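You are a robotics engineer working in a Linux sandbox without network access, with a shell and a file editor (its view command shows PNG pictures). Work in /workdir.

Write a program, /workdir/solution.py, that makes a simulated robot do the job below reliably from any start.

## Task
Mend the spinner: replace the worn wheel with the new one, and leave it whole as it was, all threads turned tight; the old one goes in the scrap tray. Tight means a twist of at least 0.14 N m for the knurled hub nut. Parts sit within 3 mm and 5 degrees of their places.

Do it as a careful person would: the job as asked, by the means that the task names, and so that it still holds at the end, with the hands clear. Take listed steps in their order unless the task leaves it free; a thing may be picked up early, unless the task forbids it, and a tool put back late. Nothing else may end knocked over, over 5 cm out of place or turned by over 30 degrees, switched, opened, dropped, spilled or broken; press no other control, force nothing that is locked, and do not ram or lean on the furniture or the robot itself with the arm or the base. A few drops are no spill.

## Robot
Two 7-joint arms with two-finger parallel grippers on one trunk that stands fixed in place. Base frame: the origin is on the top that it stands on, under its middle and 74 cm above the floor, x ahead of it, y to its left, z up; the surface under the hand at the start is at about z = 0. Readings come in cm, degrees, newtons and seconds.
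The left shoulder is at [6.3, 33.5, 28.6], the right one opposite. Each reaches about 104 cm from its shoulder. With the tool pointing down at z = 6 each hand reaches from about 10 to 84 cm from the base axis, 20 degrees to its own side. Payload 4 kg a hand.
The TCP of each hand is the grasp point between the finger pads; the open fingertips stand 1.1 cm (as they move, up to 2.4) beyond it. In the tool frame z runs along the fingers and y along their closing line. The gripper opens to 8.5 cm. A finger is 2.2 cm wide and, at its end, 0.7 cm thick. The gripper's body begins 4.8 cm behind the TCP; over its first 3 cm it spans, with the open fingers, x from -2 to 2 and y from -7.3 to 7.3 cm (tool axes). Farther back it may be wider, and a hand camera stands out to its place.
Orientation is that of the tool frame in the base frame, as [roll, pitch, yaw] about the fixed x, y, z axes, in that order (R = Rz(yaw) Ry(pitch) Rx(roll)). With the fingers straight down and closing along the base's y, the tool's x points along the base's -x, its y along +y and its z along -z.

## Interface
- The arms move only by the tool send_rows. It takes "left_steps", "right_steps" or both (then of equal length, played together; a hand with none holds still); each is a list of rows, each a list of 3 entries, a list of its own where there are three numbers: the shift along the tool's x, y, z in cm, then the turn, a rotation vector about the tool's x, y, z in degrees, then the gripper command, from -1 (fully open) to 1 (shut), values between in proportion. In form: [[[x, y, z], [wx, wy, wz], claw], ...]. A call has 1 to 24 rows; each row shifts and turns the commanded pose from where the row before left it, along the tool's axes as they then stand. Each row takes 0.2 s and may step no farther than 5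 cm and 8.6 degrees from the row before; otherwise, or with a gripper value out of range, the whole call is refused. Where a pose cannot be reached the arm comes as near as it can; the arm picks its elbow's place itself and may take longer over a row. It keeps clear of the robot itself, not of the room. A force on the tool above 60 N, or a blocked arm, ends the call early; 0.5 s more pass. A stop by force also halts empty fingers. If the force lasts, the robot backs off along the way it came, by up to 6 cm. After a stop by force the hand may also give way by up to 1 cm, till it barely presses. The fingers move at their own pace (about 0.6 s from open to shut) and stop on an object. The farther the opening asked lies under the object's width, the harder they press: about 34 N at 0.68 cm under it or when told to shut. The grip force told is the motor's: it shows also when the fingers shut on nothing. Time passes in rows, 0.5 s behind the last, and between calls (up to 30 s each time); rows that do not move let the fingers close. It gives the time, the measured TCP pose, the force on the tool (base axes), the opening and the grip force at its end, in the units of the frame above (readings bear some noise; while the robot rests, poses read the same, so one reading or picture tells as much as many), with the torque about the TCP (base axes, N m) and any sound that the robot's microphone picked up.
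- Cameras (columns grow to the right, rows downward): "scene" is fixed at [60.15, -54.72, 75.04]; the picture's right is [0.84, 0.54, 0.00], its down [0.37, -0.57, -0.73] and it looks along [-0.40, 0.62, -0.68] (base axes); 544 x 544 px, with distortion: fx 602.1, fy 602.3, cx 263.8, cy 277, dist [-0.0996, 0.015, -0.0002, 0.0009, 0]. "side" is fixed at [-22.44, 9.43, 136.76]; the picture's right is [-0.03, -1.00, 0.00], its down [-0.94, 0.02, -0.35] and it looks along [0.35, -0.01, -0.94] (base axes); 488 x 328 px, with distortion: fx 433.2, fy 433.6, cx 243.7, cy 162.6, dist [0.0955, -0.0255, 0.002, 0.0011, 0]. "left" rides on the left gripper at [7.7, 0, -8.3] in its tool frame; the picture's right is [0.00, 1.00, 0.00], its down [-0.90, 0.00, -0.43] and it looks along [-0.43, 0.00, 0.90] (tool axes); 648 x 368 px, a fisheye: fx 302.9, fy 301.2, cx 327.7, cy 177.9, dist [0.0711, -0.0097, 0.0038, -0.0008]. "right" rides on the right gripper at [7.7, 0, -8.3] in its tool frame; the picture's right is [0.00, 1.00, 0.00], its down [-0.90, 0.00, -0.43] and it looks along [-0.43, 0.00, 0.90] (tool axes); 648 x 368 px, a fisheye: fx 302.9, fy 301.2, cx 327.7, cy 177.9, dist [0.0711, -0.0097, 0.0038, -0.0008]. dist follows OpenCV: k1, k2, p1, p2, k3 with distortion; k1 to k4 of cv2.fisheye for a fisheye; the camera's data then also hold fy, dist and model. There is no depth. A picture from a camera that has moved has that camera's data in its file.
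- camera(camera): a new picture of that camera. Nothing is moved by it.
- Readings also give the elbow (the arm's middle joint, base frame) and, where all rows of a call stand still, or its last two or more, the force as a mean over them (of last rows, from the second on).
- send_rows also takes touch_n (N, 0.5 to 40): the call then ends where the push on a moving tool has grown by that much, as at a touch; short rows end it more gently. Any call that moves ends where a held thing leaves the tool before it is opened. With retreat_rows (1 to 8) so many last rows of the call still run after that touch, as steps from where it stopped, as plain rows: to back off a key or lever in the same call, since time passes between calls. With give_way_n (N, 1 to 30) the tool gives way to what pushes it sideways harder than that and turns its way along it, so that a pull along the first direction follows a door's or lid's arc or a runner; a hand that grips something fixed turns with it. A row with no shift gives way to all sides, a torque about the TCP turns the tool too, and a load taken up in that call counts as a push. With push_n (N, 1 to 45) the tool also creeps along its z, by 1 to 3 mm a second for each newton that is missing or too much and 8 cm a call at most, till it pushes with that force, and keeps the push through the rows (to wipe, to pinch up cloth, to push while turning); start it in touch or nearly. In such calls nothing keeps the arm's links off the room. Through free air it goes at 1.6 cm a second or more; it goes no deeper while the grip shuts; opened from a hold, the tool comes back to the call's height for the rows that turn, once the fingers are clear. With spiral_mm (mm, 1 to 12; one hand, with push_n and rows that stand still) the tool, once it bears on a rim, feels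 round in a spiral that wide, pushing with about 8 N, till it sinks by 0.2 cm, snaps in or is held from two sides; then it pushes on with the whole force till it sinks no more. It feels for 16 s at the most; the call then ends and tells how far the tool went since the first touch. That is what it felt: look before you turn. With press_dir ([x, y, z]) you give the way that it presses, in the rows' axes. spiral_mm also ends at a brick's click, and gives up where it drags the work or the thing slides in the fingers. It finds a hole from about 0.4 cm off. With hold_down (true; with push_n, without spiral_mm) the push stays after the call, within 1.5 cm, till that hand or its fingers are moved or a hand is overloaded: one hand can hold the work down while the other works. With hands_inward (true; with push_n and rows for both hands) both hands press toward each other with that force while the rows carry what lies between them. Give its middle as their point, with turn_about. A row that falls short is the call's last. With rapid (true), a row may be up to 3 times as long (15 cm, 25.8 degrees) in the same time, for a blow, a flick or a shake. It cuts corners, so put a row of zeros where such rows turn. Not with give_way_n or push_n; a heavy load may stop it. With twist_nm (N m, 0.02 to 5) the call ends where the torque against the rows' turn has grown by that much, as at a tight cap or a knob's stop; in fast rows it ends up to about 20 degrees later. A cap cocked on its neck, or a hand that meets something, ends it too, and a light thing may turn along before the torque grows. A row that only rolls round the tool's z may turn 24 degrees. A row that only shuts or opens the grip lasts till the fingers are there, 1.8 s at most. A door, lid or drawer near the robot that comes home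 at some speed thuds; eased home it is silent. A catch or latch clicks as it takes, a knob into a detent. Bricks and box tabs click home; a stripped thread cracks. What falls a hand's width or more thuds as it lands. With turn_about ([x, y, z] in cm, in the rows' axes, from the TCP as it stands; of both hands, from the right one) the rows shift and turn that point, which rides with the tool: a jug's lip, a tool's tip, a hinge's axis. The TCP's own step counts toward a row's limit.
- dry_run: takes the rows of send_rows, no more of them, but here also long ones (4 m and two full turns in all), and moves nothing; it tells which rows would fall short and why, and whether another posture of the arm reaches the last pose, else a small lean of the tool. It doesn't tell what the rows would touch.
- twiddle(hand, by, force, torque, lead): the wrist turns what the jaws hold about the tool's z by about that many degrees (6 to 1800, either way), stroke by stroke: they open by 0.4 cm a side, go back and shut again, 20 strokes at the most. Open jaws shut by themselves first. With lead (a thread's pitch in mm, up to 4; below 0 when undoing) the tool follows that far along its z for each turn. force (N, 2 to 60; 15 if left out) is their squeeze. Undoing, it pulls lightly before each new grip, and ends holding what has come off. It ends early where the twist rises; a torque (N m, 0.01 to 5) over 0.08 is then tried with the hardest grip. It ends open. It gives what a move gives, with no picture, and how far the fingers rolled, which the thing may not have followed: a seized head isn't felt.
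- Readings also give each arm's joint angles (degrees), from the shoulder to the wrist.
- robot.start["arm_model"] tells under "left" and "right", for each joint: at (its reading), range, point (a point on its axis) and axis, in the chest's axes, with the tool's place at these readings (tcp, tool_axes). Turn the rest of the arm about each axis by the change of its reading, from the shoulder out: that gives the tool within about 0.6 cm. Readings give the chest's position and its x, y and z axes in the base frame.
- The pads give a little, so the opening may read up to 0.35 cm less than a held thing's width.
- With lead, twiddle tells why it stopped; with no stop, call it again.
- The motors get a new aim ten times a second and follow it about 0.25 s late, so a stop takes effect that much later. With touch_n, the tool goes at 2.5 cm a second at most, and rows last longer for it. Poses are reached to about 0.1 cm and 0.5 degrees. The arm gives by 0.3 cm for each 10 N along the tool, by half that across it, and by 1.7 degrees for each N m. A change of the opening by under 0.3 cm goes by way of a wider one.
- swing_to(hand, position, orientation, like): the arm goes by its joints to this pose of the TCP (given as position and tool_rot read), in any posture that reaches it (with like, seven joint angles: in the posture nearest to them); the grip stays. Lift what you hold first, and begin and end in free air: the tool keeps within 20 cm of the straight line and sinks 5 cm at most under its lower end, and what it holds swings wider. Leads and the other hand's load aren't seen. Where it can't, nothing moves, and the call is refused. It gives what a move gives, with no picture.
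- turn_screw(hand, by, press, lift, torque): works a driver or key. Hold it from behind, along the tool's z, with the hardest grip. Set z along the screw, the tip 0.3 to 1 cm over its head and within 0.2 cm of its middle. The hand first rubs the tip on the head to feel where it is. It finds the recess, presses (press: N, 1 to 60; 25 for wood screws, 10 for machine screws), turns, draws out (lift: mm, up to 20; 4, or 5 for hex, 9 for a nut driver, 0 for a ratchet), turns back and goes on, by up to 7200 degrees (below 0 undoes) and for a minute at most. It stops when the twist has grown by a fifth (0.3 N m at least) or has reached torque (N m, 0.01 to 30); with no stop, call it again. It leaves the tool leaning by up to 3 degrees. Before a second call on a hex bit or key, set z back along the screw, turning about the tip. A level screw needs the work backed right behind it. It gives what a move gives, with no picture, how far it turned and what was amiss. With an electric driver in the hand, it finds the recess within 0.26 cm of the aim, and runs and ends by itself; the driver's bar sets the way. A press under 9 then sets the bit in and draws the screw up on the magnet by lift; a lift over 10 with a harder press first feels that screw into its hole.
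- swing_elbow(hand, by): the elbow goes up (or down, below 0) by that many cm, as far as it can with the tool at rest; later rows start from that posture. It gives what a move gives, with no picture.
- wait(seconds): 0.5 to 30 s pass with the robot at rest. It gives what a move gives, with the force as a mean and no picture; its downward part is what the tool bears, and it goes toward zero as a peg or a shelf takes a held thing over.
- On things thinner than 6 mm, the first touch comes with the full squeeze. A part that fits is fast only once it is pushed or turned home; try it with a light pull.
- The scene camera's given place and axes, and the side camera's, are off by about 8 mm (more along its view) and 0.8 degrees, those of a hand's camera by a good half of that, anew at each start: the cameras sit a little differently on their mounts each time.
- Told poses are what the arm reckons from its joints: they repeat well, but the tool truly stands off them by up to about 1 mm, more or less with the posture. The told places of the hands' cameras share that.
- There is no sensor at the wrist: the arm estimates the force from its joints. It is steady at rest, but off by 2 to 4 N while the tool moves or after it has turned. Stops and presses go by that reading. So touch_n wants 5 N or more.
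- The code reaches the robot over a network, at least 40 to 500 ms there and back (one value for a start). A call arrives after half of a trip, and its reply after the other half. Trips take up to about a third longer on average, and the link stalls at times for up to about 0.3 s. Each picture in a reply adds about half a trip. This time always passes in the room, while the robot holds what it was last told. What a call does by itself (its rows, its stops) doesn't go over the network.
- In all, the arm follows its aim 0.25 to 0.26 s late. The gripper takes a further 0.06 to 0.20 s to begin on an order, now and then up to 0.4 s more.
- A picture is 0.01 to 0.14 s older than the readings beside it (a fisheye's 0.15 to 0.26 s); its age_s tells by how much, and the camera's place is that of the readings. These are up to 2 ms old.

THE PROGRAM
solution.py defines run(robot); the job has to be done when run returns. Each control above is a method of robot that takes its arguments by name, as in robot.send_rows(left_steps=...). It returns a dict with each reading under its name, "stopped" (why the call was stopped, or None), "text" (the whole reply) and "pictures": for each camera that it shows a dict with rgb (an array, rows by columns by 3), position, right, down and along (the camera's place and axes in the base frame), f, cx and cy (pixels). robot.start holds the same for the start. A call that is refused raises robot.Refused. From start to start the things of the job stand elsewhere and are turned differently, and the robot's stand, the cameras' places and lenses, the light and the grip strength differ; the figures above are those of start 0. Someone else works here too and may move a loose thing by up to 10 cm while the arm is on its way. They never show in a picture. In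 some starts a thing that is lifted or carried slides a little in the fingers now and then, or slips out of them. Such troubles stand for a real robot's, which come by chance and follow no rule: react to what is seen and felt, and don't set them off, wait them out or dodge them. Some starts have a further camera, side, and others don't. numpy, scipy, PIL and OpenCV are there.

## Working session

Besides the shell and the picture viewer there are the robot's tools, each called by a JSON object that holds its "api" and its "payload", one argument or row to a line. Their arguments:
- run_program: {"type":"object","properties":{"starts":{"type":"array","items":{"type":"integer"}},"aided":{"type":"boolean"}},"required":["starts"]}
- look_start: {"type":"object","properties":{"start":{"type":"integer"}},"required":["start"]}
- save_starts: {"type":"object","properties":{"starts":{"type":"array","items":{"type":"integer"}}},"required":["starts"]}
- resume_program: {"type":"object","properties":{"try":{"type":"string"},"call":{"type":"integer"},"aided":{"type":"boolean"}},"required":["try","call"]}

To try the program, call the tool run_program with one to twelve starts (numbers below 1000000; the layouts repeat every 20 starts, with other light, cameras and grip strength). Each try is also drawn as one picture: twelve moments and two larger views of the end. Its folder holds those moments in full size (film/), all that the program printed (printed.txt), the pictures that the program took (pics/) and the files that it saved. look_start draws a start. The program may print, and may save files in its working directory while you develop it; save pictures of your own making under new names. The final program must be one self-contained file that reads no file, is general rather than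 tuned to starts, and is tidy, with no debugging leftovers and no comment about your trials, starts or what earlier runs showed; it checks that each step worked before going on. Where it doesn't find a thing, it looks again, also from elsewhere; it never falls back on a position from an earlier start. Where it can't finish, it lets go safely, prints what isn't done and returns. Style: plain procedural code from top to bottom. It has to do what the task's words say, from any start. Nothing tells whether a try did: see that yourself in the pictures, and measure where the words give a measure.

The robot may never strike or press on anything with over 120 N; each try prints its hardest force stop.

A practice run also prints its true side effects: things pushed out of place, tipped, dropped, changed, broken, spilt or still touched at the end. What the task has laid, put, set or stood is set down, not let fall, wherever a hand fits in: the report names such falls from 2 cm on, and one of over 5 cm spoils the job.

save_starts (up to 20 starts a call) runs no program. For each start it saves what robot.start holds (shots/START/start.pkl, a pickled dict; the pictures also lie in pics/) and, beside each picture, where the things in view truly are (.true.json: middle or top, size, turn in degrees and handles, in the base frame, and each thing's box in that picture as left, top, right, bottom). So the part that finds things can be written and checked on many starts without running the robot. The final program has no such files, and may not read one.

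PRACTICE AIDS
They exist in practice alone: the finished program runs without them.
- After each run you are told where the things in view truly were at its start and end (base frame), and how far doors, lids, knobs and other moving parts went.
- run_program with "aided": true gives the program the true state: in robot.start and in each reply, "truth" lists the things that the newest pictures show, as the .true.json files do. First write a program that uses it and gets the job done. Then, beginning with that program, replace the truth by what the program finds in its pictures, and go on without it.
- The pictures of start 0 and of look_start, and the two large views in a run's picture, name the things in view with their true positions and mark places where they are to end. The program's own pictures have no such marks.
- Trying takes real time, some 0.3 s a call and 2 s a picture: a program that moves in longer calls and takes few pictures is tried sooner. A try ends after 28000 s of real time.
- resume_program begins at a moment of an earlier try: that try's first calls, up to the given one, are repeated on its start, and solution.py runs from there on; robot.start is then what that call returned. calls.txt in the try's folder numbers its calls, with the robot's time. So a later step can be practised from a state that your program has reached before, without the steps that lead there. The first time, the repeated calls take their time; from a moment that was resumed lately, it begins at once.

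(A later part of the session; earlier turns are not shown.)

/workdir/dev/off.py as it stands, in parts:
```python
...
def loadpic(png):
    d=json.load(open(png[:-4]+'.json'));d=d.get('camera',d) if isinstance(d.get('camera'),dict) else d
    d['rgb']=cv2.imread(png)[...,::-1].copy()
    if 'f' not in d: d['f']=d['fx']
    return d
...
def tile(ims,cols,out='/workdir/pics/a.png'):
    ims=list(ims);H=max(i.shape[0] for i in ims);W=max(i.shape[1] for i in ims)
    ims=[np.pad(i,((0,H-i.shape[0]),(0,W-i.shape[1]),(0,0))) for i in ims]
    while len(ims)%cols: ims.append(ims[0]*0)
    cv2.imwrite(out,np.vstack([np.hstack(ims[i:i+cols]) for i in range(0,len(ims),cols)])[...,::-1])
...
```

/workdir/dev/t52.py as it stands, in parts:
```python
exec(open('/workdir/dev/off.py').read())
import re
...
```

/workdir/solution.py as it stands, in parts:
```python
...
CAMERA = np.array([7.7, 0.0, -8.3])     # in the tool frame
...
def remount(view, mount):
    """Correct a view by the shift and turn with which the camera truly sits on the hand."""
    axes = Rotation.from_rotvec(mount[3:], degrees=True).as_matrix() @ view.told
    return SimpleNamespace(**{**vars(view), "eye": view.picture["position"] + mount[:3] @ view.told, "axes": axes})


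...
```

{"api": "run_program", "payload": {
  "starts": [212,213,214,215,216,217,218,219,220,221,222,223]
}}

```text
start 212: the program ran to its end; ended at 601 s after 247 calls; force stops 0; side effects: none; picture: runs/044_start212/film.png
truly, at the start (base frame, cm): new wheel middle [24.7, 22.8, 1.0], turned -77.0 degrees; hub cap middle [22.0, 2.0, 8.0], turned -90.0 degrees; worn wheel middle [22.0, 2.0, 5.8], turned -90.0 degrees; scrap tray top [27.0, -25.0, 0.4], turned -90.0 degrees; leaflet middle [49.0, -10.7, 13.3], turned -93.0 degrees; scrap tray middle [27.0, -25.0, 1.3], turned -90.0 degrees
truly, at the end (base frame, cm): new wheel middle [22.0, 2.0, 5.8], turned -81.0 degrees; hub cap middle [22.0, 2.0, 8.0], turned -93.0 degrees; worn wheel middle [27.1, -24.6, 1.4], turned -105.0 degrees; scrap tray top [27.0, -25.0, 0.4], turned -90.0 degrees; leaflet middle [49.0, -10.7, 13.3], turned -93.0 degrees
The spinner is mended, its nut bears 0.35 N m, and the worn wheel lies in the scrap tray.

start 213: the program ran to its end; ended at 619 s after 240 calls; force stops 0; side effects: none; picture: runs/044_start213/film.png
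truly, at the start (base frame, cm): new wheel middle [20.2, 19.1, 1.0], turned -129.0 degrees; hub cap middle [27.0, 7.0, 8.0], turned -90.0 degrees; worn wheel middle [27.0, 7.0, 5.8], turned -90.0 degrees; scrap tray top [32.0, -20.0, 0.4], turned -90.0 degrees; leaflet middle [51.8, 8.8, 13.3], turned -86.0 degrees; scrap tray middle [32.0, -20.0, 1.3], turned -90.0 degrees
truly, at the end (base frame, cm): new wheel middle [27.0, 7.0, 5.8], turned -129.0 degrees; hub cap middle [27.0, 7.0, 8.0], turned -90.0 degrees; worn wheel middle [32.0, -19.9, 1.4], turned -117.0 degrees; scrap tray top [32.0, -20.0, 0.4], turned -90.0 degrees; leaflet middle [51.8, 8.8, 13.3], turned -86.0 degrees; scrap tray middle [32.0, -20.0, 1.3], turned -90.0 degrees
The spinner is mended, its nut bears 0.35 N m, and the worn wheel lies in the scrap tray.

start 214: the program ran to its end; ended at 651 s after 253 calls; force stops 0; side effects: none; picture: runs/044_start214/film.png
truly, at the start (base frame, cm): new wheel middle [13.3, 23.9, 1.0], turned 47.0 degrees; hub cap middle [22.0, 2.0, 8.0], turned -90.0 degrees; worn wheel middle [22.0, 2.0, 5.8], turned -90.0 degrees; scrap tray top [27.0, -25.0, 0.4], turned -90.0 degrees; leaflet middle [48.5, 7.6, 13.3], turned -98.0 degrees; scrap tray middle [27.0, -25.0, 1.3], turned -90.0 degrees
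truly, at the end (base frame, cm): new wheel middle [22.0, 2.0, 5.8], turned 47.0 degrees; hub cap middle [22.0, 2.0, 8.0], turned -90.0 degrees; worn wheel middle [27.1, -24.6, 1.4], turned -119.0 degrees; scrap tray top [27.0, -25.0, 0.4], turned -90.0 degrees; leaflet middle [48.5, 7.6, 13.3], turned -98.0 degrees
The spinner is mended, its nut bears 0.39 N m, and the worn wheel lies in the scrap tray.

start 215: the program ran to its end; ended at 507 s after 233 calls; force stops 0; side effects: none; picture: runs/044_start215/film.png
truly, at the start (base frame, cm): new wheel middle [18.4, 16.8, 1.0], turned 38.0 degrees; hub cap middle [27.0, 7.0, 8.0], turned -90.0 degrees; worn wheel middle [27.0, 7.0, 5.8], turned -90.0 degrees; scrap tray top [32.0, -20.0, 0.4], turned -90.0 degrees; leaflet middle [57.9, 3.6, 13.3], turned -90.0 degrees; scrap tray middle [32.0, -20.0, 1.3], turned -90.0 degrees
truly, at the end (base frame, cm): new wheel middle [27.0, 7.0, 5.8], turned 23.0 degrees; hub cap middle [27.0, 7.0, 8.0], turned -90.0 degrees; worn wheel middle [32.1, -20.0, 1.4], turned -120.0 degrees; scrap tray top [32.0, -20.0, 0.4], turned -90.0 degrees; leaflet middle [57.9, 3.6, 13.3], turned -90.0 degrees; scrap tray middle [32.0, -20.0, 1.3], turned -90.0 degrees
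The spinner is mended, its nut bears 0.38 N m, and the worn wheel lies in the scrap tray.

start 216: the program ran to its end; ended at 596 s after 268 calls; force stops 0; side effects: none; picture: runs/044_start216/film.png
truly, at the start (base frame, cm): new wheel middle [3.4, 12.9, 1.0], turned -20.0 degrees; hub cap middle [27.0, 7.0, 8.0], turned -90.0 degrees; worn wheel middle [27.0, 7.0, 5.8], turned -90.0 degrees; scrap tray top [32.0, -20.0, 0.4], turned -90.0 degrees; leaflet middle [57.0, -4.2, 13.3], turned -86.0 degrees; scrap tray middle [32.0, -20.0, 1.3], turned -90.0 degrees
truly, at the end (base frame, cm): new wheel middle [27.0, 7.0, 5.8], turned 11.0 degrees; hub cap middle [27.0, 7.0, 8.0], turned -90.0 degrees; worn wheel middle [31.8, -19.7, 1.4], turned -118.0 degrees; scrap tray top [32.0, -20.0, 0.4], turned -90.0 degrees; leaflet middle [57.0, -4.2, 13.3], turned -86.0 degrees; scrap tray middle [32.0, -20.0, 1.3], turned -90.0 degrees
The spinner is mended, its nut bears 0.46 N m, and the worn wheel lies in the scrap tray.

start 217: the program ran to its end; ended at 720 s after 297 calls; force stops 0; side effects: none; picture: runs/044_start217/film.png
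truly, at the start (base frame, cm): new wheel middle [26.0, 14.8, 1.0], turned -32.0 degrees; hub cap middle [27.0, 2.0, 8.0], turned -90.0 degrees; worn wheel middle [27.0, 2.0, 5.8], turned -90.0 degrees; scrap tray top [32.0, -25.0, 0.4], turned -90.0 degrees; leaflet middle [57.3, 14.4, 13.3], turned -80.0 degrees; scrap tray middle [32.0, -25.0, 1.3], turned -90.0 degrees
truly, at the end (base frame, cm): new wheel middle [27.0, 2.0, 5.8], turned -62.0 degrees; hub cap middle [27.0, 2.0, 8.0], turned -90.0 degrees; worn wheel middle [32.1, -24.7, 1.4], turned -150.0 degrees; scrap tray top [32.0, -25.0, 0.4], turned -90.0 degrees; leaflet middle [57.3, 14.4, 13.3], turned -80.0 degrees
The spinner is mended, its nut bears 0.43 N m, and the worn wheel lies in the scrap tray.

start 218: the program ran to its end; ended at 538 s after 250 calls; force stops 0; side effects: none; picture: runs/044_start218/film.png
truly, at the start (base frame, cm): new wheel middle [20.6, 32.2, 1.0], turned -35.0 degrees; hub cap middle [27.0, 17.0, 8.0], turned -90.0 degrees; worn wheel middle [27.0, 17.0, 5.8], turned -90.0 degrees; scrap tray top [32.0, -10.0, 0.4], turned -90.0 degrees; scrap tray middle [32.0, -10.0, 1.3], turned -90.0 degrees; leaflet middle [58.3, 24.8, 13.3], turned -91.0 degrees
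truly, at the end (base frame, cm): new wheel middle [27.0, 17.0, 5.8], turned 25.0 degrees; hub cap middle [27.0, 17.0, 8.0], turned -90.0 degrees; worn wheel middle [32.1, -9.7, 1.4], turned -90.0 degrees; scrap tray top [32.0, -10.0, 0.4], turned -90.0 degrees; scrap tray middle [32.0, -10.0, 1.3], turned -90.0 degrees
The spinner is mended, its nut bears 0.41 N m, and the worn wheel lies in the scrap tray.

start 219: the program ran to its end; ended at 584 s after 239 calls; force stops 0; side effects: none; picture: runs/044_start219/film.png
truly, at the start (base frame, cm): new wheel middle [32.2, 23.3, 1.0], turned 136.0 degrees; hub cap middle [22.0, 2.0, 8.0], turned -90.0 degrees; worn wheel middle [22.0, 2.0, 5.8], turned -90.0 degrees; scrap tray top [27.0, -25.0, 0.4], turned -90.0 degrees; leaflet middle [49.9, 7.8, 13.3], turned -89.0 degrees; scrap tray middle [27.0, -25.0, 1.3], turned -90.0 degrees
truly, at the end (base frame, cm): new wheel middle [22.0, 2.0, 5.8], turned 137.0 degrees; hub cap middle [22.0, 2.0, 8.0], turned -90.0 degrees; worn wheel middle [27.0, -24.7, 1.4], turned -119.0 degrees; scrap tray top [27.0, -25.0, 0.4], turned -90.0 degrees; leaflet middle [49.9, 7.8, 13.3], turned -89.0 degrees
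The spinner is mended, its nut bears 0.47 N m, and the worn wheel lies in the scrap tray.

start 220: the program ran to its end; ended at 618 s after 267 calls; force stops 0; side effects: none; picture: runs/044_start220/film.png
truly, at the start (base frame, cm): new wheel middle [15.9, 26.0, 1.0], turned 94.0 degrees; hub cap middle [17.0, 7.0, 8.0], turned -90.0 degrees; worn wheel middle [17.0, 7.0, 5.8], turned -90.0 degrees; scrap tray top [22.0, -20.0, 0.4], turned -90.0 degrees; leaflet middle [51.2, -1.1, 13.3], turned -91.0 degrees; scrap tray middle [22.0, -20.0, 1.3], turned -90.0 degrees
truly, at the end (base frame, cm): new wheel middle [17.0, 7.0, 5.8], turned 94.0 degrees; hub cap middle [17.0, 7.0, 8.0], turned -90.0 degrees; worn wheel middle [22.2, -19.6, 1.4], turned -119.0 degrees; scrap tray top [22.0, -20.0, 0.4], turned -90.0 degrees; leaflet middle [51.2, -1.1, 13.3], turned -91.0 degrees; scrap tray middle [22.0, -20.0, 1.3], turned -90.0 degrees
The spinner is mended, its nut bears 0.47 N m, and the worn wheel lies in the scrap tray.

start 221: the program ran to its end; ended at 543 s after 237 calls; force stops 0; side effects: none; picture: runs/044_start221/film.png
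truly, at the start (base frame, cm): new wheel middle [10.3, 12.6, 1.0], turned 4.0 degrees; hub cap middle [22.0, -3.0, 8.0], turned -90.0 degrees; worn wheel middle [22.0, -3.0, 5.8], turned -90.0 degrees; scrap tray top [27.0, -30.0, 0.4], turned -90.0 degrees; leaflet middle [55.0, -2.7, 13.3], turned -86.0 degrees; scrap tray middle [27.0, -30.0, 1.3], turned -90.0 degrees
truly, at the end (base frame, cm): new wheel middle [22.0, -3.0, 5.8], turned 4.0 degrees; hub cap middle [22.0, -3.0, 8.0], turned -90.0 degrees; worn wheel middle [26.9, -29.4, 1.4], turned -119.0 degrees; scrap tray top [27.0, -30.0, 0.4], turned -90.0 degrees; leaflet middle [55.0, -2.7, 13.3], turned -86.0 degrees
The spinner is mended, its nut bears 0.41 N m, and the worn wheel lies in the scrap tray.

start 222: the program ran to its end; ended at 758 s after 326 calls; force stops 0; side effects: none; picture: runs/044_start222/film.png
truly, at the start (base frame, cm): new wheel middle [22.1, 25.8, 1.0], turned -63.0 degrees; hub cap middle [22.0, 12.0, 8.0], turned -90.0 degrees; worn wheel middle [22.0, 12.0, 5.8], turned -90.0 degrees; scrap tray top [27.0, -15.0, 0.4], turned -90.0 degrees; scrap tray middle [27.0, -15.0, 1.3], turned -90.0 degrees; leaflet middle [55.4, 19.5, 13.3], turned -86.0 degrees
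truly, at the end (base frame, cm): new wheel middle [22.0, 12.0, 5.8], turned -63.0 degrees; hub cap middle [22.0, 12.0, 8.0], turned -91.0 degrees; worn wheel middle [27.2, -15.0, 1.4], turned -119.0 degrees; scrap tray top [27.0, -15.0, 0.4], turned -90.0 degrees; scrap tray middle [27.0, -15.0, 1.3], turned -90.0 degrees; leaflet middle [55.4, 19.5, 13.3], turned -86.0 degrees
The spinner is mended, its nut bears 0.38 N m, and the worn wheel lies in the scrap tray.

start 223: the program ran to its end; ended at 724 s after 290 calls; force stops 0; side effects: none; picture: runs/044_start223/film.png
truly, at the start (base frame, cm): new wheel middle [28.6, 22.3, 1.0], turned -83.0 degrees; hub cap middle [22.0, 2.0, 8.0], turned -90.0 degrees; worn wheel middle [22.0, 2.0, 5.8], turned -90.0 degrees; scrap tray top [27.0, -25.0, 0.4], turned -90.0 degrees; leaflet middle [49.4, -3.2, 13.3], turned -105.0 degrees; scrap tray middle [27.0, -25.0, 1.3], turned -90.0 degrees
truly, at the end (base frame, cm): new wheel middle [22.0, 2.0, 5.8], turned -51.0 degrees; hub cap middle [22.0, 2.0, 8.0], turned -97.0 degrees; worn wheel middle [26.9, -25.0, 1.4], turned -74.0 degrees; scrap tray top [27.0, -25.0, 0.4], turned -90.0 degrees; leaflet middle [49.4, -3.2, 13.3], turned -105.0 degrees
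The spinner is mended, its nut bears 0.42 N m, and the worn wheel lies in the scrap tray.
```

{"api": "run_program", "payload": {
  "starts": [304,305,306,307,308,309,310,311,4516,77018,123401,905283]
}}

```text
start 304: the program ran to its end; ended at 765 s after 296 calls; force stops 0; side effects: none; picture: runs/045_start304/film.png
truly, at the start (base frame, cm): new wheel middle [29.6, 29.5, 1.0], turned -128.0 degrees; hub cap middle [27.0, 7.0, 8.0], turned -90.0 degrees; worn wheel middle [27.0, 7.0, 5.8], turned -90.0 degrees; scrap tray top [32.0, -20.0, 0.4], turned -90.0 degrees; scrap tray middle [32.0, -20.0, 1.3], turned -90.0 degrees; leaflet middle [56.0, 18.5, 13.3], turned -84.0 degrees
truly, at the end (base frame, cm): new wheel middle [27.0, 7.0, 5.8], turned -113.0 degrees; hub cap middle [27.0, 7.0, 8.0], turned -86.0 degrees; worn wheel middle [31.6, -19.8, 1.4], turned -117.0 degrees; scrap tray top [32.0, -20.0, 0.4], turned -90.0 degrees; leaflet middle [56.0, 18.5, 13.3], turned -84.0 degrees; scrap tray middle [32.0, -20.0, 1.3], turned -90.0 degrees
The spinner is mended, its nut bears 0.29 N m, and the worn wheel lies in the scrap tray.

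start 305: the program ran to its end; ended at 577 s after 248 calls; force stops 0; side effects: none; picture: runs/045_start305/film.png
truly, at the start (base frame, cm): new wheel middle [15.0, 12.4, 1.0], turned -134.0 degrees; hub cap middle [27.0, 12.0, 8.0], turned -90.0 degrees; worn wheel middle [27.0, 12.0, 5.8], turned -90.0 degrees; scrap tray top [32.0, -15.0, 0.4], turned -90.0 degrees; leaflet middle [54.2, 21.1, 13.3], turned -93.0 degrees; scrap tray middle [32.0, -15.0, 1.3], turned -90.0 degrees
truly, at the end (base frame, cm): new wheel middle [27.0, 12.0, 5.8], turned -133.0 degrees; hub cap middle [27.0, 12.0, 8.0], turned -91.0 degrees; worn wheel middle [32.2, -14.9, 1.4], turned -120.0 degrees; scrap tray top [32.0, -15.0, 0.4], turned -90.0 degrees; scrap tray middle [32.0, -15.0, 1.3], turned -90.0 degrees; leaflet middle [54.2, 21.1, 13.3], turned -93.0 degrees
The spinner is mended, its nut bears 0.37 N m, and the worn wheel lies in the scrap tray.

start 306: the program ran to its end; ended at 633 s after 264 calls; force stops 0; side effects: none; picture: runs/045_start306/film.png
truly, at the start (base frame, cm): new wheel middle [24.0, 22.1, 1.0], turned -63.0 degrees; hub cap middle [22.0, 2.0, 8.0], turned -90.0 degrees; worn wheel middle [22.0, 2.0, 5.8], turned -90.0 degrees; scrap tray top [27.0, -25.0, 0.4], turned -90.0 degrees; leaflet middle [55.6, -9.6, 13.3], turned -88.0 degrees; scrap tray middle [27.0, -25.0, 1.3], turned -90.0 degrees
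truly, at the end (base frame, cm): new wheel middle [22.0, 2.0, 5.8], turned -91.0 degrees; hub cap middle [22.0, 2.0, 8.0], turned -90.0 degrees; worn wheel middle [26.9, -24.7, 1.4], turned -119.0 degrees; scrap tray top [27.0, -25.0, 0.4], turned -90.0 degrees; leaflet middle [55.6, -9.6, 13.3], turned -88.0 degrees
The spinner is mended, its nut bears 0.40 N m, and the worn wheel lies in the scrap tray.

start 307: the program ran to its end; ended at 567 s after 236 calls; force stops 0; side effects: none; picture: runs/045_start307/film.png
truly, at the start (base frame, cm): new wheel middle [26.6, -0.6, 1.0], turned -144.0 degrees; hub cap middle [27.0, 12.0, 8.0], turned -90.0 degrees; worn wheel middle [27.0, 12.0, 5.8], turned -90.0 degrees; scrap tray top [32.0, -15.0, 0.4], turned -90.0 degrees; leaflet middle [53.9, 12.3, 13.3], turned -103.0 degrees; scrap tray middle [32.0, -15.0, 1.3], turned -90.0 degrees
truly, at the end (base frame, cm): new wheel middle [27.0, 12.1, 5.8], turned -144.0 degrees; hub cap middle [27.0, 12.0, 8.0], turned -75.0 degrees; worn wheel middle [31.8, -14.9, 1.4], turned -120.0 degrees; scrap tray top [32.0, -15.0, 0.4], turned -90.0 degrees; leaflet middle [53.9, 12.3, 13.3], turned -103.0 degrees; scrap tray middle [32.0, -15.0, 1.3], turned -90.0 degrees
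The spinner is mended, its nut bears 0.43 N m, and the worn wheel lies in the scrap tray.

start 308: the program ran to its end; ended at 673 s after 282 calls; force stops 0; side effects: none; picture: runs/045_start308/film.png
truly, at the start (base frame, cm): new wheel middle [16.8, -14.9, 1.0], turned 62.0 degrees; hub cap middle [17.0, -3.0, 8.0], turned -90.0 degrees; worn wheel middle [17.0, -3.0, 5.8], turned -90.0 degrees; scrap tray top [22.0, -30.0, 0.4], turned -90.0 degrees; leaflet middle [46.0, 4.0, 13.3], turned -96.0 degrees
truly, at the end (base frame, cm): new wheel middle [17.0, -3.0, 5.8], turned 94.0 degrees; hub cap middle [17.0, -3.0, 8.0], turned -90.0 degrees; worn wheel middle [22.0, -30.1, 1.4], turned -133.0 degrees; scrap tray top [22.0, -30.0, 0.4], turned -90.0 degrees; leaflet middle [46.0, 4.0, 13.3], turned -96.0 degrees
The spinner is mended, its nut bears 0.41 N m, and the worn wheel lies in the scrap tray.

start 309: the program ran to its end; ended at 596 s after 270 calls; force stops 0; side effects: none; picture: runs/045_start309/film.png
truly, at the start (base frame, cm): new wheel middle [11.1, 21.4, 1.0], turned 59.0 degrees; hub cap middle [17.0, 7.0, 8.0], turned -90.0 degrees; worn wheel middle [17.0, 7.0, 5.8], turned -90.0 degrees; scrap tray top [22.0, -20.0, 0.4], turned -90.0 degrees; leaflet middle [45.3, 18.9, 13.3], turned -79.0 degrees; scrap tray middle [22.0, -20.0, 1.3], turned -90.0 degrees
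truly, at the end (base frame, cm): new wheel middle [17.0, 7.0, 5.8], turned 75.0 degrees; hub cap middle [17.0, 7.0, 8.0], turned -90.0 degrees; worn wheel middle [22.2, -19.6, 1.4], turned -119.0 degrees; scrap tray top [22.0, -20.0, 0.4], turned -90.0 degrees; leaflet middle [45.3, 18.9, 13.3], turned -79.0 degrees; scrap tray middle [22.0, -20.0, 1.3], turned -90.0 degrees
The spinner is mended, its nut bears 0.35 N m, and the worn wheel lies in the scrap tray.

start 310: the program ran to its end; ended at 628 s after 252 calls; force stops 0; side effects: none; picture: runs/045_start310/film.png
truly, at the start (base frame, cm): new wheel middle [31.4, 28.3, 1.0], turned -15.0 degrees; hub cap middle [27.0, 7.0, 8.0], turned -90.0 degrees; worn wheel middle [27.0, 7.0, 5.8], turned -90.0 degrees; scrap tray top [32.0, -20.0, 0.4], turned -90.0 degrees; scrap tray middle [32.0, -20.0, 1.3], turned -90.0 degrees; leaflet middle [54.3, 14.0, 13.3], turned -87.0 degrees
truly, at the end (base frame, cm): new wheel middle [27.0, 7.0, 5.8], turned -14.0 degrees; hub cap middle [27.0, 7.0, 8.0], turned -75.0 degrees; worn wheel middle [31.9, -19.9, 1.4], turned -120.0 degrees; scrap tray top [32.0, -20.0, 0.4], turned -90.0 degrees; leaflet middle [54.3, 14.0, 13.3], turned -87.0 degrees; scrap tray middle [32.0, -20.0, 1.3], turned -90.0 degrees
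The spinner is mended, its nut bears 0.41 N m, and the worn wheel lies in the scrap tray.

start 311: the program ran to its end; ended at 537 s after 231 calls; force stops 0; side effects: none; picture: runs/045_start311/film.png
truly, at the start (base frame, cm): new wheel middle [15.7, 16.6, 1.0], turned -105.0 degrees; hub cap middle [17.0, 2.0, 8.0], turned -90.0 degrees; worn wheel middle [17.0, 2.0, 5.8], turned -90.0 degrees; scrap tray top [22.0, -25.0, 0.4], turned -90.0 degrees; leaflet middle [41.7, 4.3, 13.3], turned -89.0 degrees; scrap tray middle [22.0, -25.0, 1.3], turned -90.0 degrees
truly, at the end (base frame, cm): new wheel middle [17.0, 2.0, 5.8], turned -106.0 degrees; hub cap middle [17.0, 2.0, 8.0], turned -90.0 degrees; worn wheel middle [22.3, -24.7, 1.4], turned -120.0 degrees; scrap tray top [22.0, -25.0, 0.4], turned -90.0 degrees; leaflet middle [41.7, 4.3, 13.3], turned -89.0 degrees
The spinner is mended, its nut bears 0.38 N m, and the worn wheel lies in the scrap tray.

start 4516: the program ran to its end; ended at 568 s after 237 calls; force stops 0; side effects: none; picture: runs/045_start4516/film.png
truly, at the start (base frame, cm): new wheel middle [3.4, 12.9, 1.0], turned -20.0 degrees; hub cap middle [27.0, 7.0, 8.0], turned -90.0 degrees; worn wheel middle [27.0, 7.0, 5.8], turned -90.0 degrees; scrap tray top [32.0, -20.0, 0.4], turned -90.0 degrees; leaflet middle [57.0, -4.2, 13.3], turned -86.0 degrees; scrap tray middle [32.0, -20.0, 1.3], turned -90.0 degrees
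truly, at the end (base frame, cm): new wheel middle [27.0, 7.0, 5.8], turned 11.0 degrees; hub cap middle [27.0, 7.0, 8.0], turned -89.0 degrees; worn wheel middle [31.8, -19.8, 1.4], turned -119.0 degrees; scrap tray top [32.0, -20.0, 0.4], turned -90.0 degrees; leaflet middle [57.0, -4.2, 13.3], turned -86.0 degrees; scrap tray middle [32.0, -20.0, 1.3], turned -90.0 degrees
The spinner is mended, its nut bears 0.44 N m, and the worn wheel lies in the scrap tray.

start 77018: the program ran to its end; ended at 611 s after 258 calls; force stops 0; side effects: none; picture: runs/045_start77018/film.png
truly, at the start (base frame, cm): new wheel middle [20.6, 32.2, 1.0], turned -35.0 degrees; hub cap middle [27.0, 17.0, 8.0], turned -90.0 degrees; worn wheel middle [27.0, 17.0, 5.8], turned -90.0 degrees; scrap tray top [32.0, -10.0, 0.4], turned -90.0 degrees; scrap tray middle [32.0, -10.0, 1.3], turned -90.0 degrees; leaflet middle [58.3, 24.8, 13.3], turned -91.0 degrees
truly, at the end (base frame, cm): new wheel middle [27.0, 17.0, 5.8], turned -2.0 degrees; hub cap middle [27.0, 17.0, 8.0], turned -89.0 degrees; worn wheel middle [32.1, -10.1, 1.4], turned -89.0 degrees; scrap tray top [32.0, -10.0, 0.4], turned -90.0 degrees; scrap tray middle [32.0, -10.0, 1.3], turned -90.0 degrees
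The spinner is mended, its nut bears 0.42 N m, and the worn wheel lies in the scrap tray.

start 123401: the program ran to its end; ended at 536 s after 240 calls; force stops 0; side effects: none; picture: runs/045_start123401/film.png
truly, at the start (base frame, cm): new wheel middle [10.3, 12.6, 1.0], turned 4.0 degrees; hub cap middle [22.0, -3.0, 8.0], turned -90.0 degrees; worn wheel middle [22.0, -3.0, 5.8], turned -90.0 degrees; scrap tray top [27.0, -30.0, 0.4], turned -90.0 degrees; leaflet middle [55.0, -2.7, 13.3], turned -86.0 degrees; scrap tray middle [27.0, -30.0, 1.3], turned -90.0 degrees
truly, at the end (base frame, cm): new wheel middle [22.0, -3.0, 5.8], turned 4.0 degrees; hub cap middle [22.0, -3.0, 8.0], turned -91.0 degrees; worn wheel middle [27.1, -29.8, 1.4], turned -119.0 degrees; scrap tray top [27.0, -30.0, 0.4], turned -90.0 degrees; leaflet middle [55.0, -2.7, 13.3], turned -86.0 degrees
The spinner is mended, its nut bears 0.33 N m, and the worn wheel lies in the scrap tray.

start 905283: the program ran to its end; ended at 511 s after 237 calls; force stops 0; side effects: none; picture: runs/045_start905283/film.png
truly, at the start (base frame, cm): new wheel middle [28.5, 22.3, 1.0], turned -83.0 degrees; hub cap middle [22.0, 2.0, 8.0], turned -90.0 degrees; worn wheel middle [22.0, 2.0, 5.8], turned -90.0 degrees; scrap tray top [27.0, -25.0, 0.4], turned -90.0 degrees; leaflet middle [49.4, -3.2, 13.3], turned -105.0 degrees; scrap tray middle [27.0, -25.0, 1.3], turned -90.0 degrees
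truly, at the end (base frame, cm): new wheel middle [22.0, 2.0, 5.8], turned -84.0 degrees; hub cap middle [22.0, 2.0, 8.0], turned -90.0 degrees; worn wheel middle [27.2, -24.7, 1.4], turned -15.0 degrees; scrap tray top [27.0, -25.0, 0.4], turned -90.0 degrees; leaflet middle [49.4, -3.2, 13.3], turned -105.0 degrees
The spinner is mended, its nut bears 0.45 N m, and the worn wheel lies in the scrap tray.
```

```bash
cd /workdir && cat > /tmp/t.py <<'E'
exec(open('/workdir/dev/off.py').read())
ims=[]
for d in sorted(glob.glob('/workdir/runs/04[45]_*'),key=lambda d:int(d.split('start')[1])):
    fs=sorted(glob.glob(d+'/pics/*_right.png'),key=lambda f:int(f.split('/')[-1].split('_')[0]))[1:]
    im=cv2.imread(fs[-1])[...,::-1][0:270,110:540].copy();im=cv2.resize(im,None,fx=.72,fy=.72,interpolation=cv2.INTER_AREA)
    cv2.putText(im,d.split('start')[1],(3,185),0,.5,(255,255,0),1);ims.append(im)
    out=[]
    for f in fs[6:]:
        p=loadpic(f);ax=np.array([p['right'],p['down'],p['along']])
        T=np.array([[0,1,0],[-.9,0,-.43],[-.43,0,.9]]);R=ax.T@T;tcp=np.array(p['position'])-R@CAMERA
        out.append('O' if tcp[2]>34 else ('L' if tcp[2]>12 else 's')+'(%.0f,%.0f)'%tuple(tcp[:2]))
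    if any(o[0]=='L' for o in out) or len(out)>11: print(d.split('start')[1],' '.join(out))
tile(ims,4)
E
python /tmp/t.py; cmp solution.py runs/045_start304/solution.py && cmp solution.py runs/044_start212/solution.py && echo same
```

```text
214 s(19,-9) s(24,13) s(17,13) s(27,-24) O s(13,24) s(22,20) s(22,20) s(17,13) s(24,13) s(19,-9) O
216 s(24,-4) s(17,12) s(27,19) s(32,-20) O s(4,13) s(27,19) s(17,12) L(15,13) L(18,14) L(19,11) s(17,12) s(24,-4) O
217 s(17,11) s(33,19) s(27,23) s(32,-25) O s(26,15) s(27,23) L(25,22) L(28,23) L(29,20) s(22,23) L(9,15) L(12,16) L(13,13) L(22,16) L(25,17) L(26,14) s(24,15) s(33,19) s(17,11) O
218 s(17,12) s(23,6) s(21,0) s(32,-10) O s(20,33) s(20,-7) s(20,-7) s(21,0) s(23,6) s(17,12) O
220 s(19,18) s(20,-4) s(27,19) s(23,-19) O s(16,26) L(19,25) L(18,27) L(18,25) L(12,19) L(10,19) L(12,19) s(10,20) O s(27,19) s(20,-4) s(19,18) O
222 s(24,1) s(30,23) s(12,14) s(27,-15) O s(22,26) s(12,14) s(30,23) L(28,23) L(30,24) L(31,21) s(35,20) s(24,23) s(23,23) L(17,-2) L(20,-1) L(21,-4) L(29,24) L(30,22) L(33,22) s(31,23) s(24,1) O
223 s(24,-9) L(20,9) L(23,10) L(24,7) L(23,24) L(26,25) L(27,22) L(22,23) L(25,24) L(26,21) s(25,21) s(22,15) s(15,14) s(27,-25) O s(28,22) s(29,23) s(15,14) s(22,15) s(24,-9) O
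304 s(29,18) s(24,-4) s(16,12) s(31,-20) O s(29,29) s(21,19) s(21,19) s(16,12) s(24,-4) L(22,-3) L(25,-2) L(26,-5) s(30,-4) s(24,-4) s(24,-4) s(29,18) O
306 s(20,-9) s(19,14) s(27,-11) s(27,-25) O s(24,22) L(22,23) L(25,24) L(26,21) L(14,19) L(17,21) L(18,18) s(16,19) s(27,-11) s(19,14) s(20,-9) O
308 s(18,10) s(25,10) s(22,16) s(22,-30) O L(17,-15) L(15,-15) L(19,-14) L(21,-17) L(9,-18) L(16,-20) L(17,-26) s(11,-23) s(12,14) s(12,14) s(22,16) s(25,10) s(18,10) O
309 s(19,18) s(21,-5) s(27,-7) s(22,-19) O s(11,22) s(35,-18) s(35,-18) s(27,-7) s(21,-5) s(19,18) L(17,19) L(20,20) L(21,17) L(14,23) O
310 s(17,12) s(29,18) s(23,-4) s(32,-20) O s(31,29) s(22,19) s(22,19) s(23,-4) s(29,18) s(17,12) O
77018 s(16,14) s(22,6) s(21,-1) s(32,-10) O s(20,32) s(19,-9) s(19,-9) s(21,-1) s(22,6) s(16,14) O
same
```

View /workdir/pics/a.png

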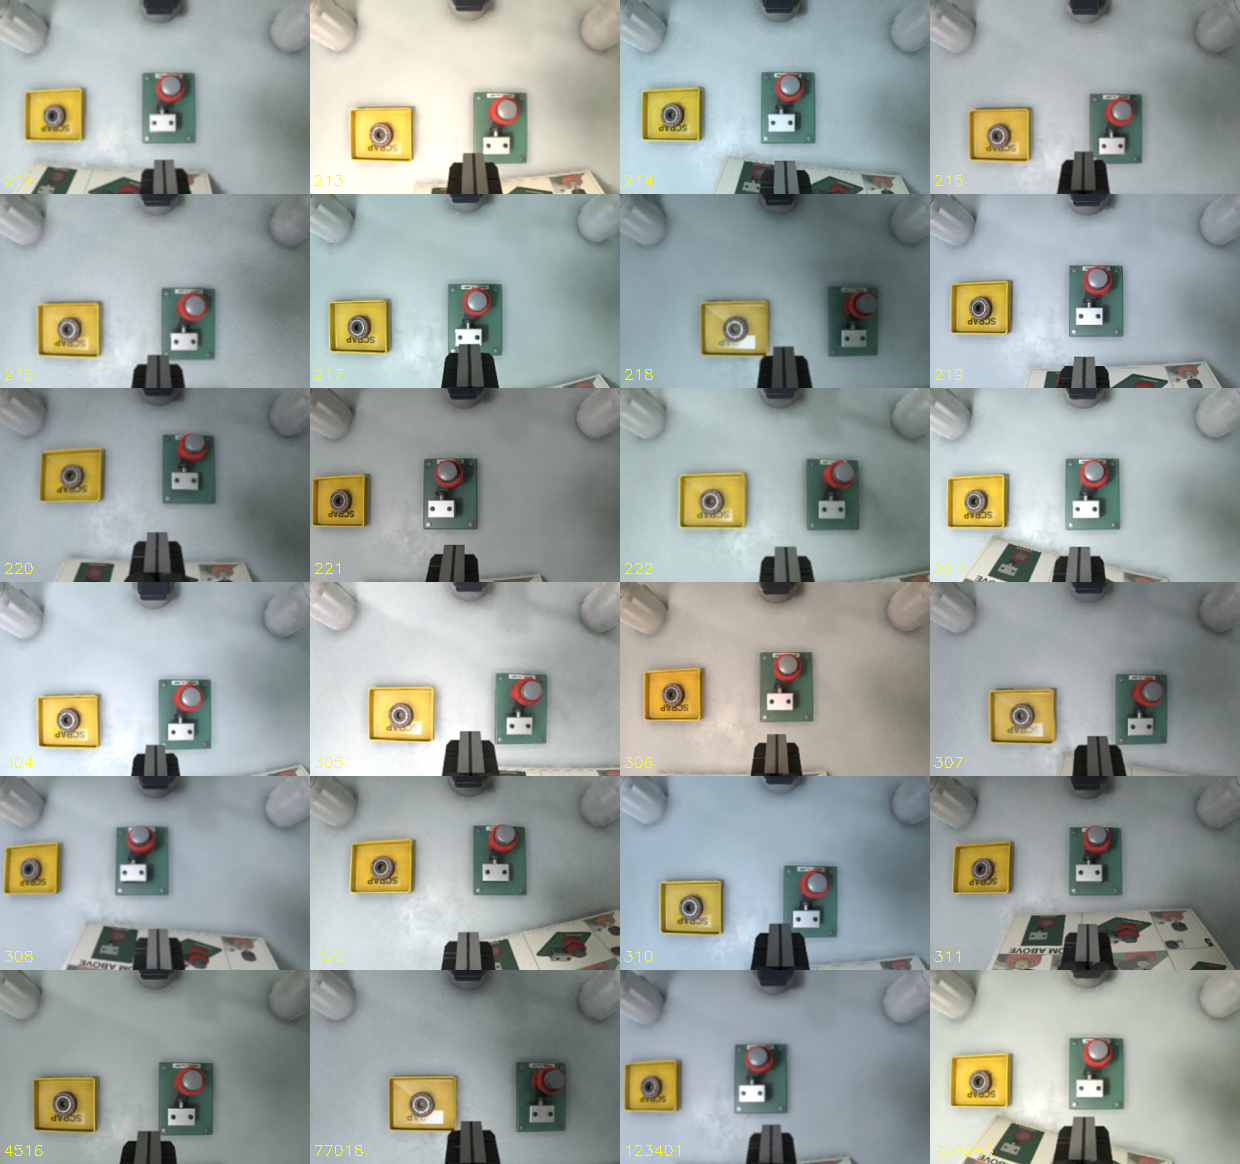

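```bash
cd /workdir && wc -l solution.py && ls -ld /tmp/src_044 && (if [ -d /tmp/src_044 ]; then ls /tmp/src_044; cmp solution.py /tmp/src_044/solution.py; else cmp solution.py /tmp/src_044; fi) && echo identical; python -c "import ast;ast.parse(open('/workdir/solution.py').read());print('parses')"; grep -nE "open\(|pickle|truth|imwrite|imread|\.save\(|np\.load" solution.py; ls -l solution.py
```

```text
1110 solution.py
drwxr-xr-x 2 agent agent 4096 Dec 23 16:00 /tmp/src_044
a_head.py
b_see.py
c_move.py
d_job.py
parses
-rw-r--r-- 1 agent agent 52616 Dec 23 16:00 solution.pycmp: /tmp/src_044/solution.py: No such file or directory
```

```bash
cd /workdir && ls; find . -name "solution*.py" -newermt "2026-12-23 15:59" 2>/dev/null | head -40 | xargs md5sum; ls -ldt --time-style=full-iso */*04[45]* 2>/dev/null | tail -4; ls -l --time-style=full-iso solution.py
```

```text
dev
pics
runs
shots
solution.py
src
start0
dcb82b82f0fb518d648395220c55bf38  ./solution.py
dcb82b82f0fb518d648395220c55bf38  ./runs/045_start905283/solution.py
dcb82b82f0fb518d648395220c55bf38  ./runs/045_start305/solution.py
dcb82b82f0fb518d648395220c55bf38  ./runs/044_start220/solution.py
dcb82b82f0fb518d648395220c55bf38  ./runs/045_start311/solution.py
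dcb82b82f0fb518d648395220c55bf38  ./runs/045_start123401/solution.py
dcb82b82f0fb518d648395220c55bf38  ./runs/044_start223/solution.py
dcb82b82f0fb518d648395220c55bf38  ./runs/045_start77018/solution.py
dcb82b82f0fb518d648395220c55bf38  ./runs/044_start215/solution.py
dcb82b82f0fb518d648395220c55bf38  ./runs/044_start222/solution.py
dcb82b82f0fb518d648395220c55bf38  ./runs/044_start212/solution.py
dcb82b82f0fb518d648395220c55bf38  ./runs/045_start307/solution.py
dcb82b82f0fb518d648395220c55bf38  ./runs/044_start216/solution.py
dcb82b82f0fb518d648395220c55bf38  ./runs/044_start221/solution.py
dcb82b82f0fb518d648395220c55bf38  ./runs/045_start304/solution.py
dcb82b82f0fb518d648395220c55bf38  ./runs/044_start219/solution.py
dcb82b82f0fb518d648395220c55bf38  ./runs/044_start218/solution.py
dcb82b82f0fb518d648395220c55bf38  ./runs/045_start309/solution.py
dcb82b82f0fb518d648395220c55bf38  ./runs/044_start214/solution.py
dcb82b82f0fb518d648395220c55bf38  ./runs/045_start308/solution.py
dcb82b82f0fb518d648395220c55bf38  ./runs/044_start217/solution.py
dcb82b82f0fb518d648395220c55bf38  ./runs/044_start213/solution.py
dcb82b82f0fb518d648395220c55bf38  ./runs/045_start306/solution.py
dcb82b82f0fb518d648395220c55bf38  ./runs/045_start310/solution.py
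dcb82b82f0fb518d648395220c55bf38  ./runs/045_start4516/solution.py
drwxr-xr-x 4 agent agent 4096 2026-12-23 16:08:14.296748536 +0000 runs/044_start213
drwxr-xr-x 4 agent agent 4096 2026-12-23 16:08:05.524748930 +0000 runs/044_start221
drwxr-xr-x 4 agent agent 4096 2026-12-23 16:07:34.468750325 +0000 runs/044_start218
drwxr-xr-x 4 agent agent 4096 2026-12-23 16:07:15.088751195 +0000 runs/044_start215
-rw-r--r-- 1 agent agent 52616 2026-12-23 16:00:03.914531201 +0000 solution.py
```

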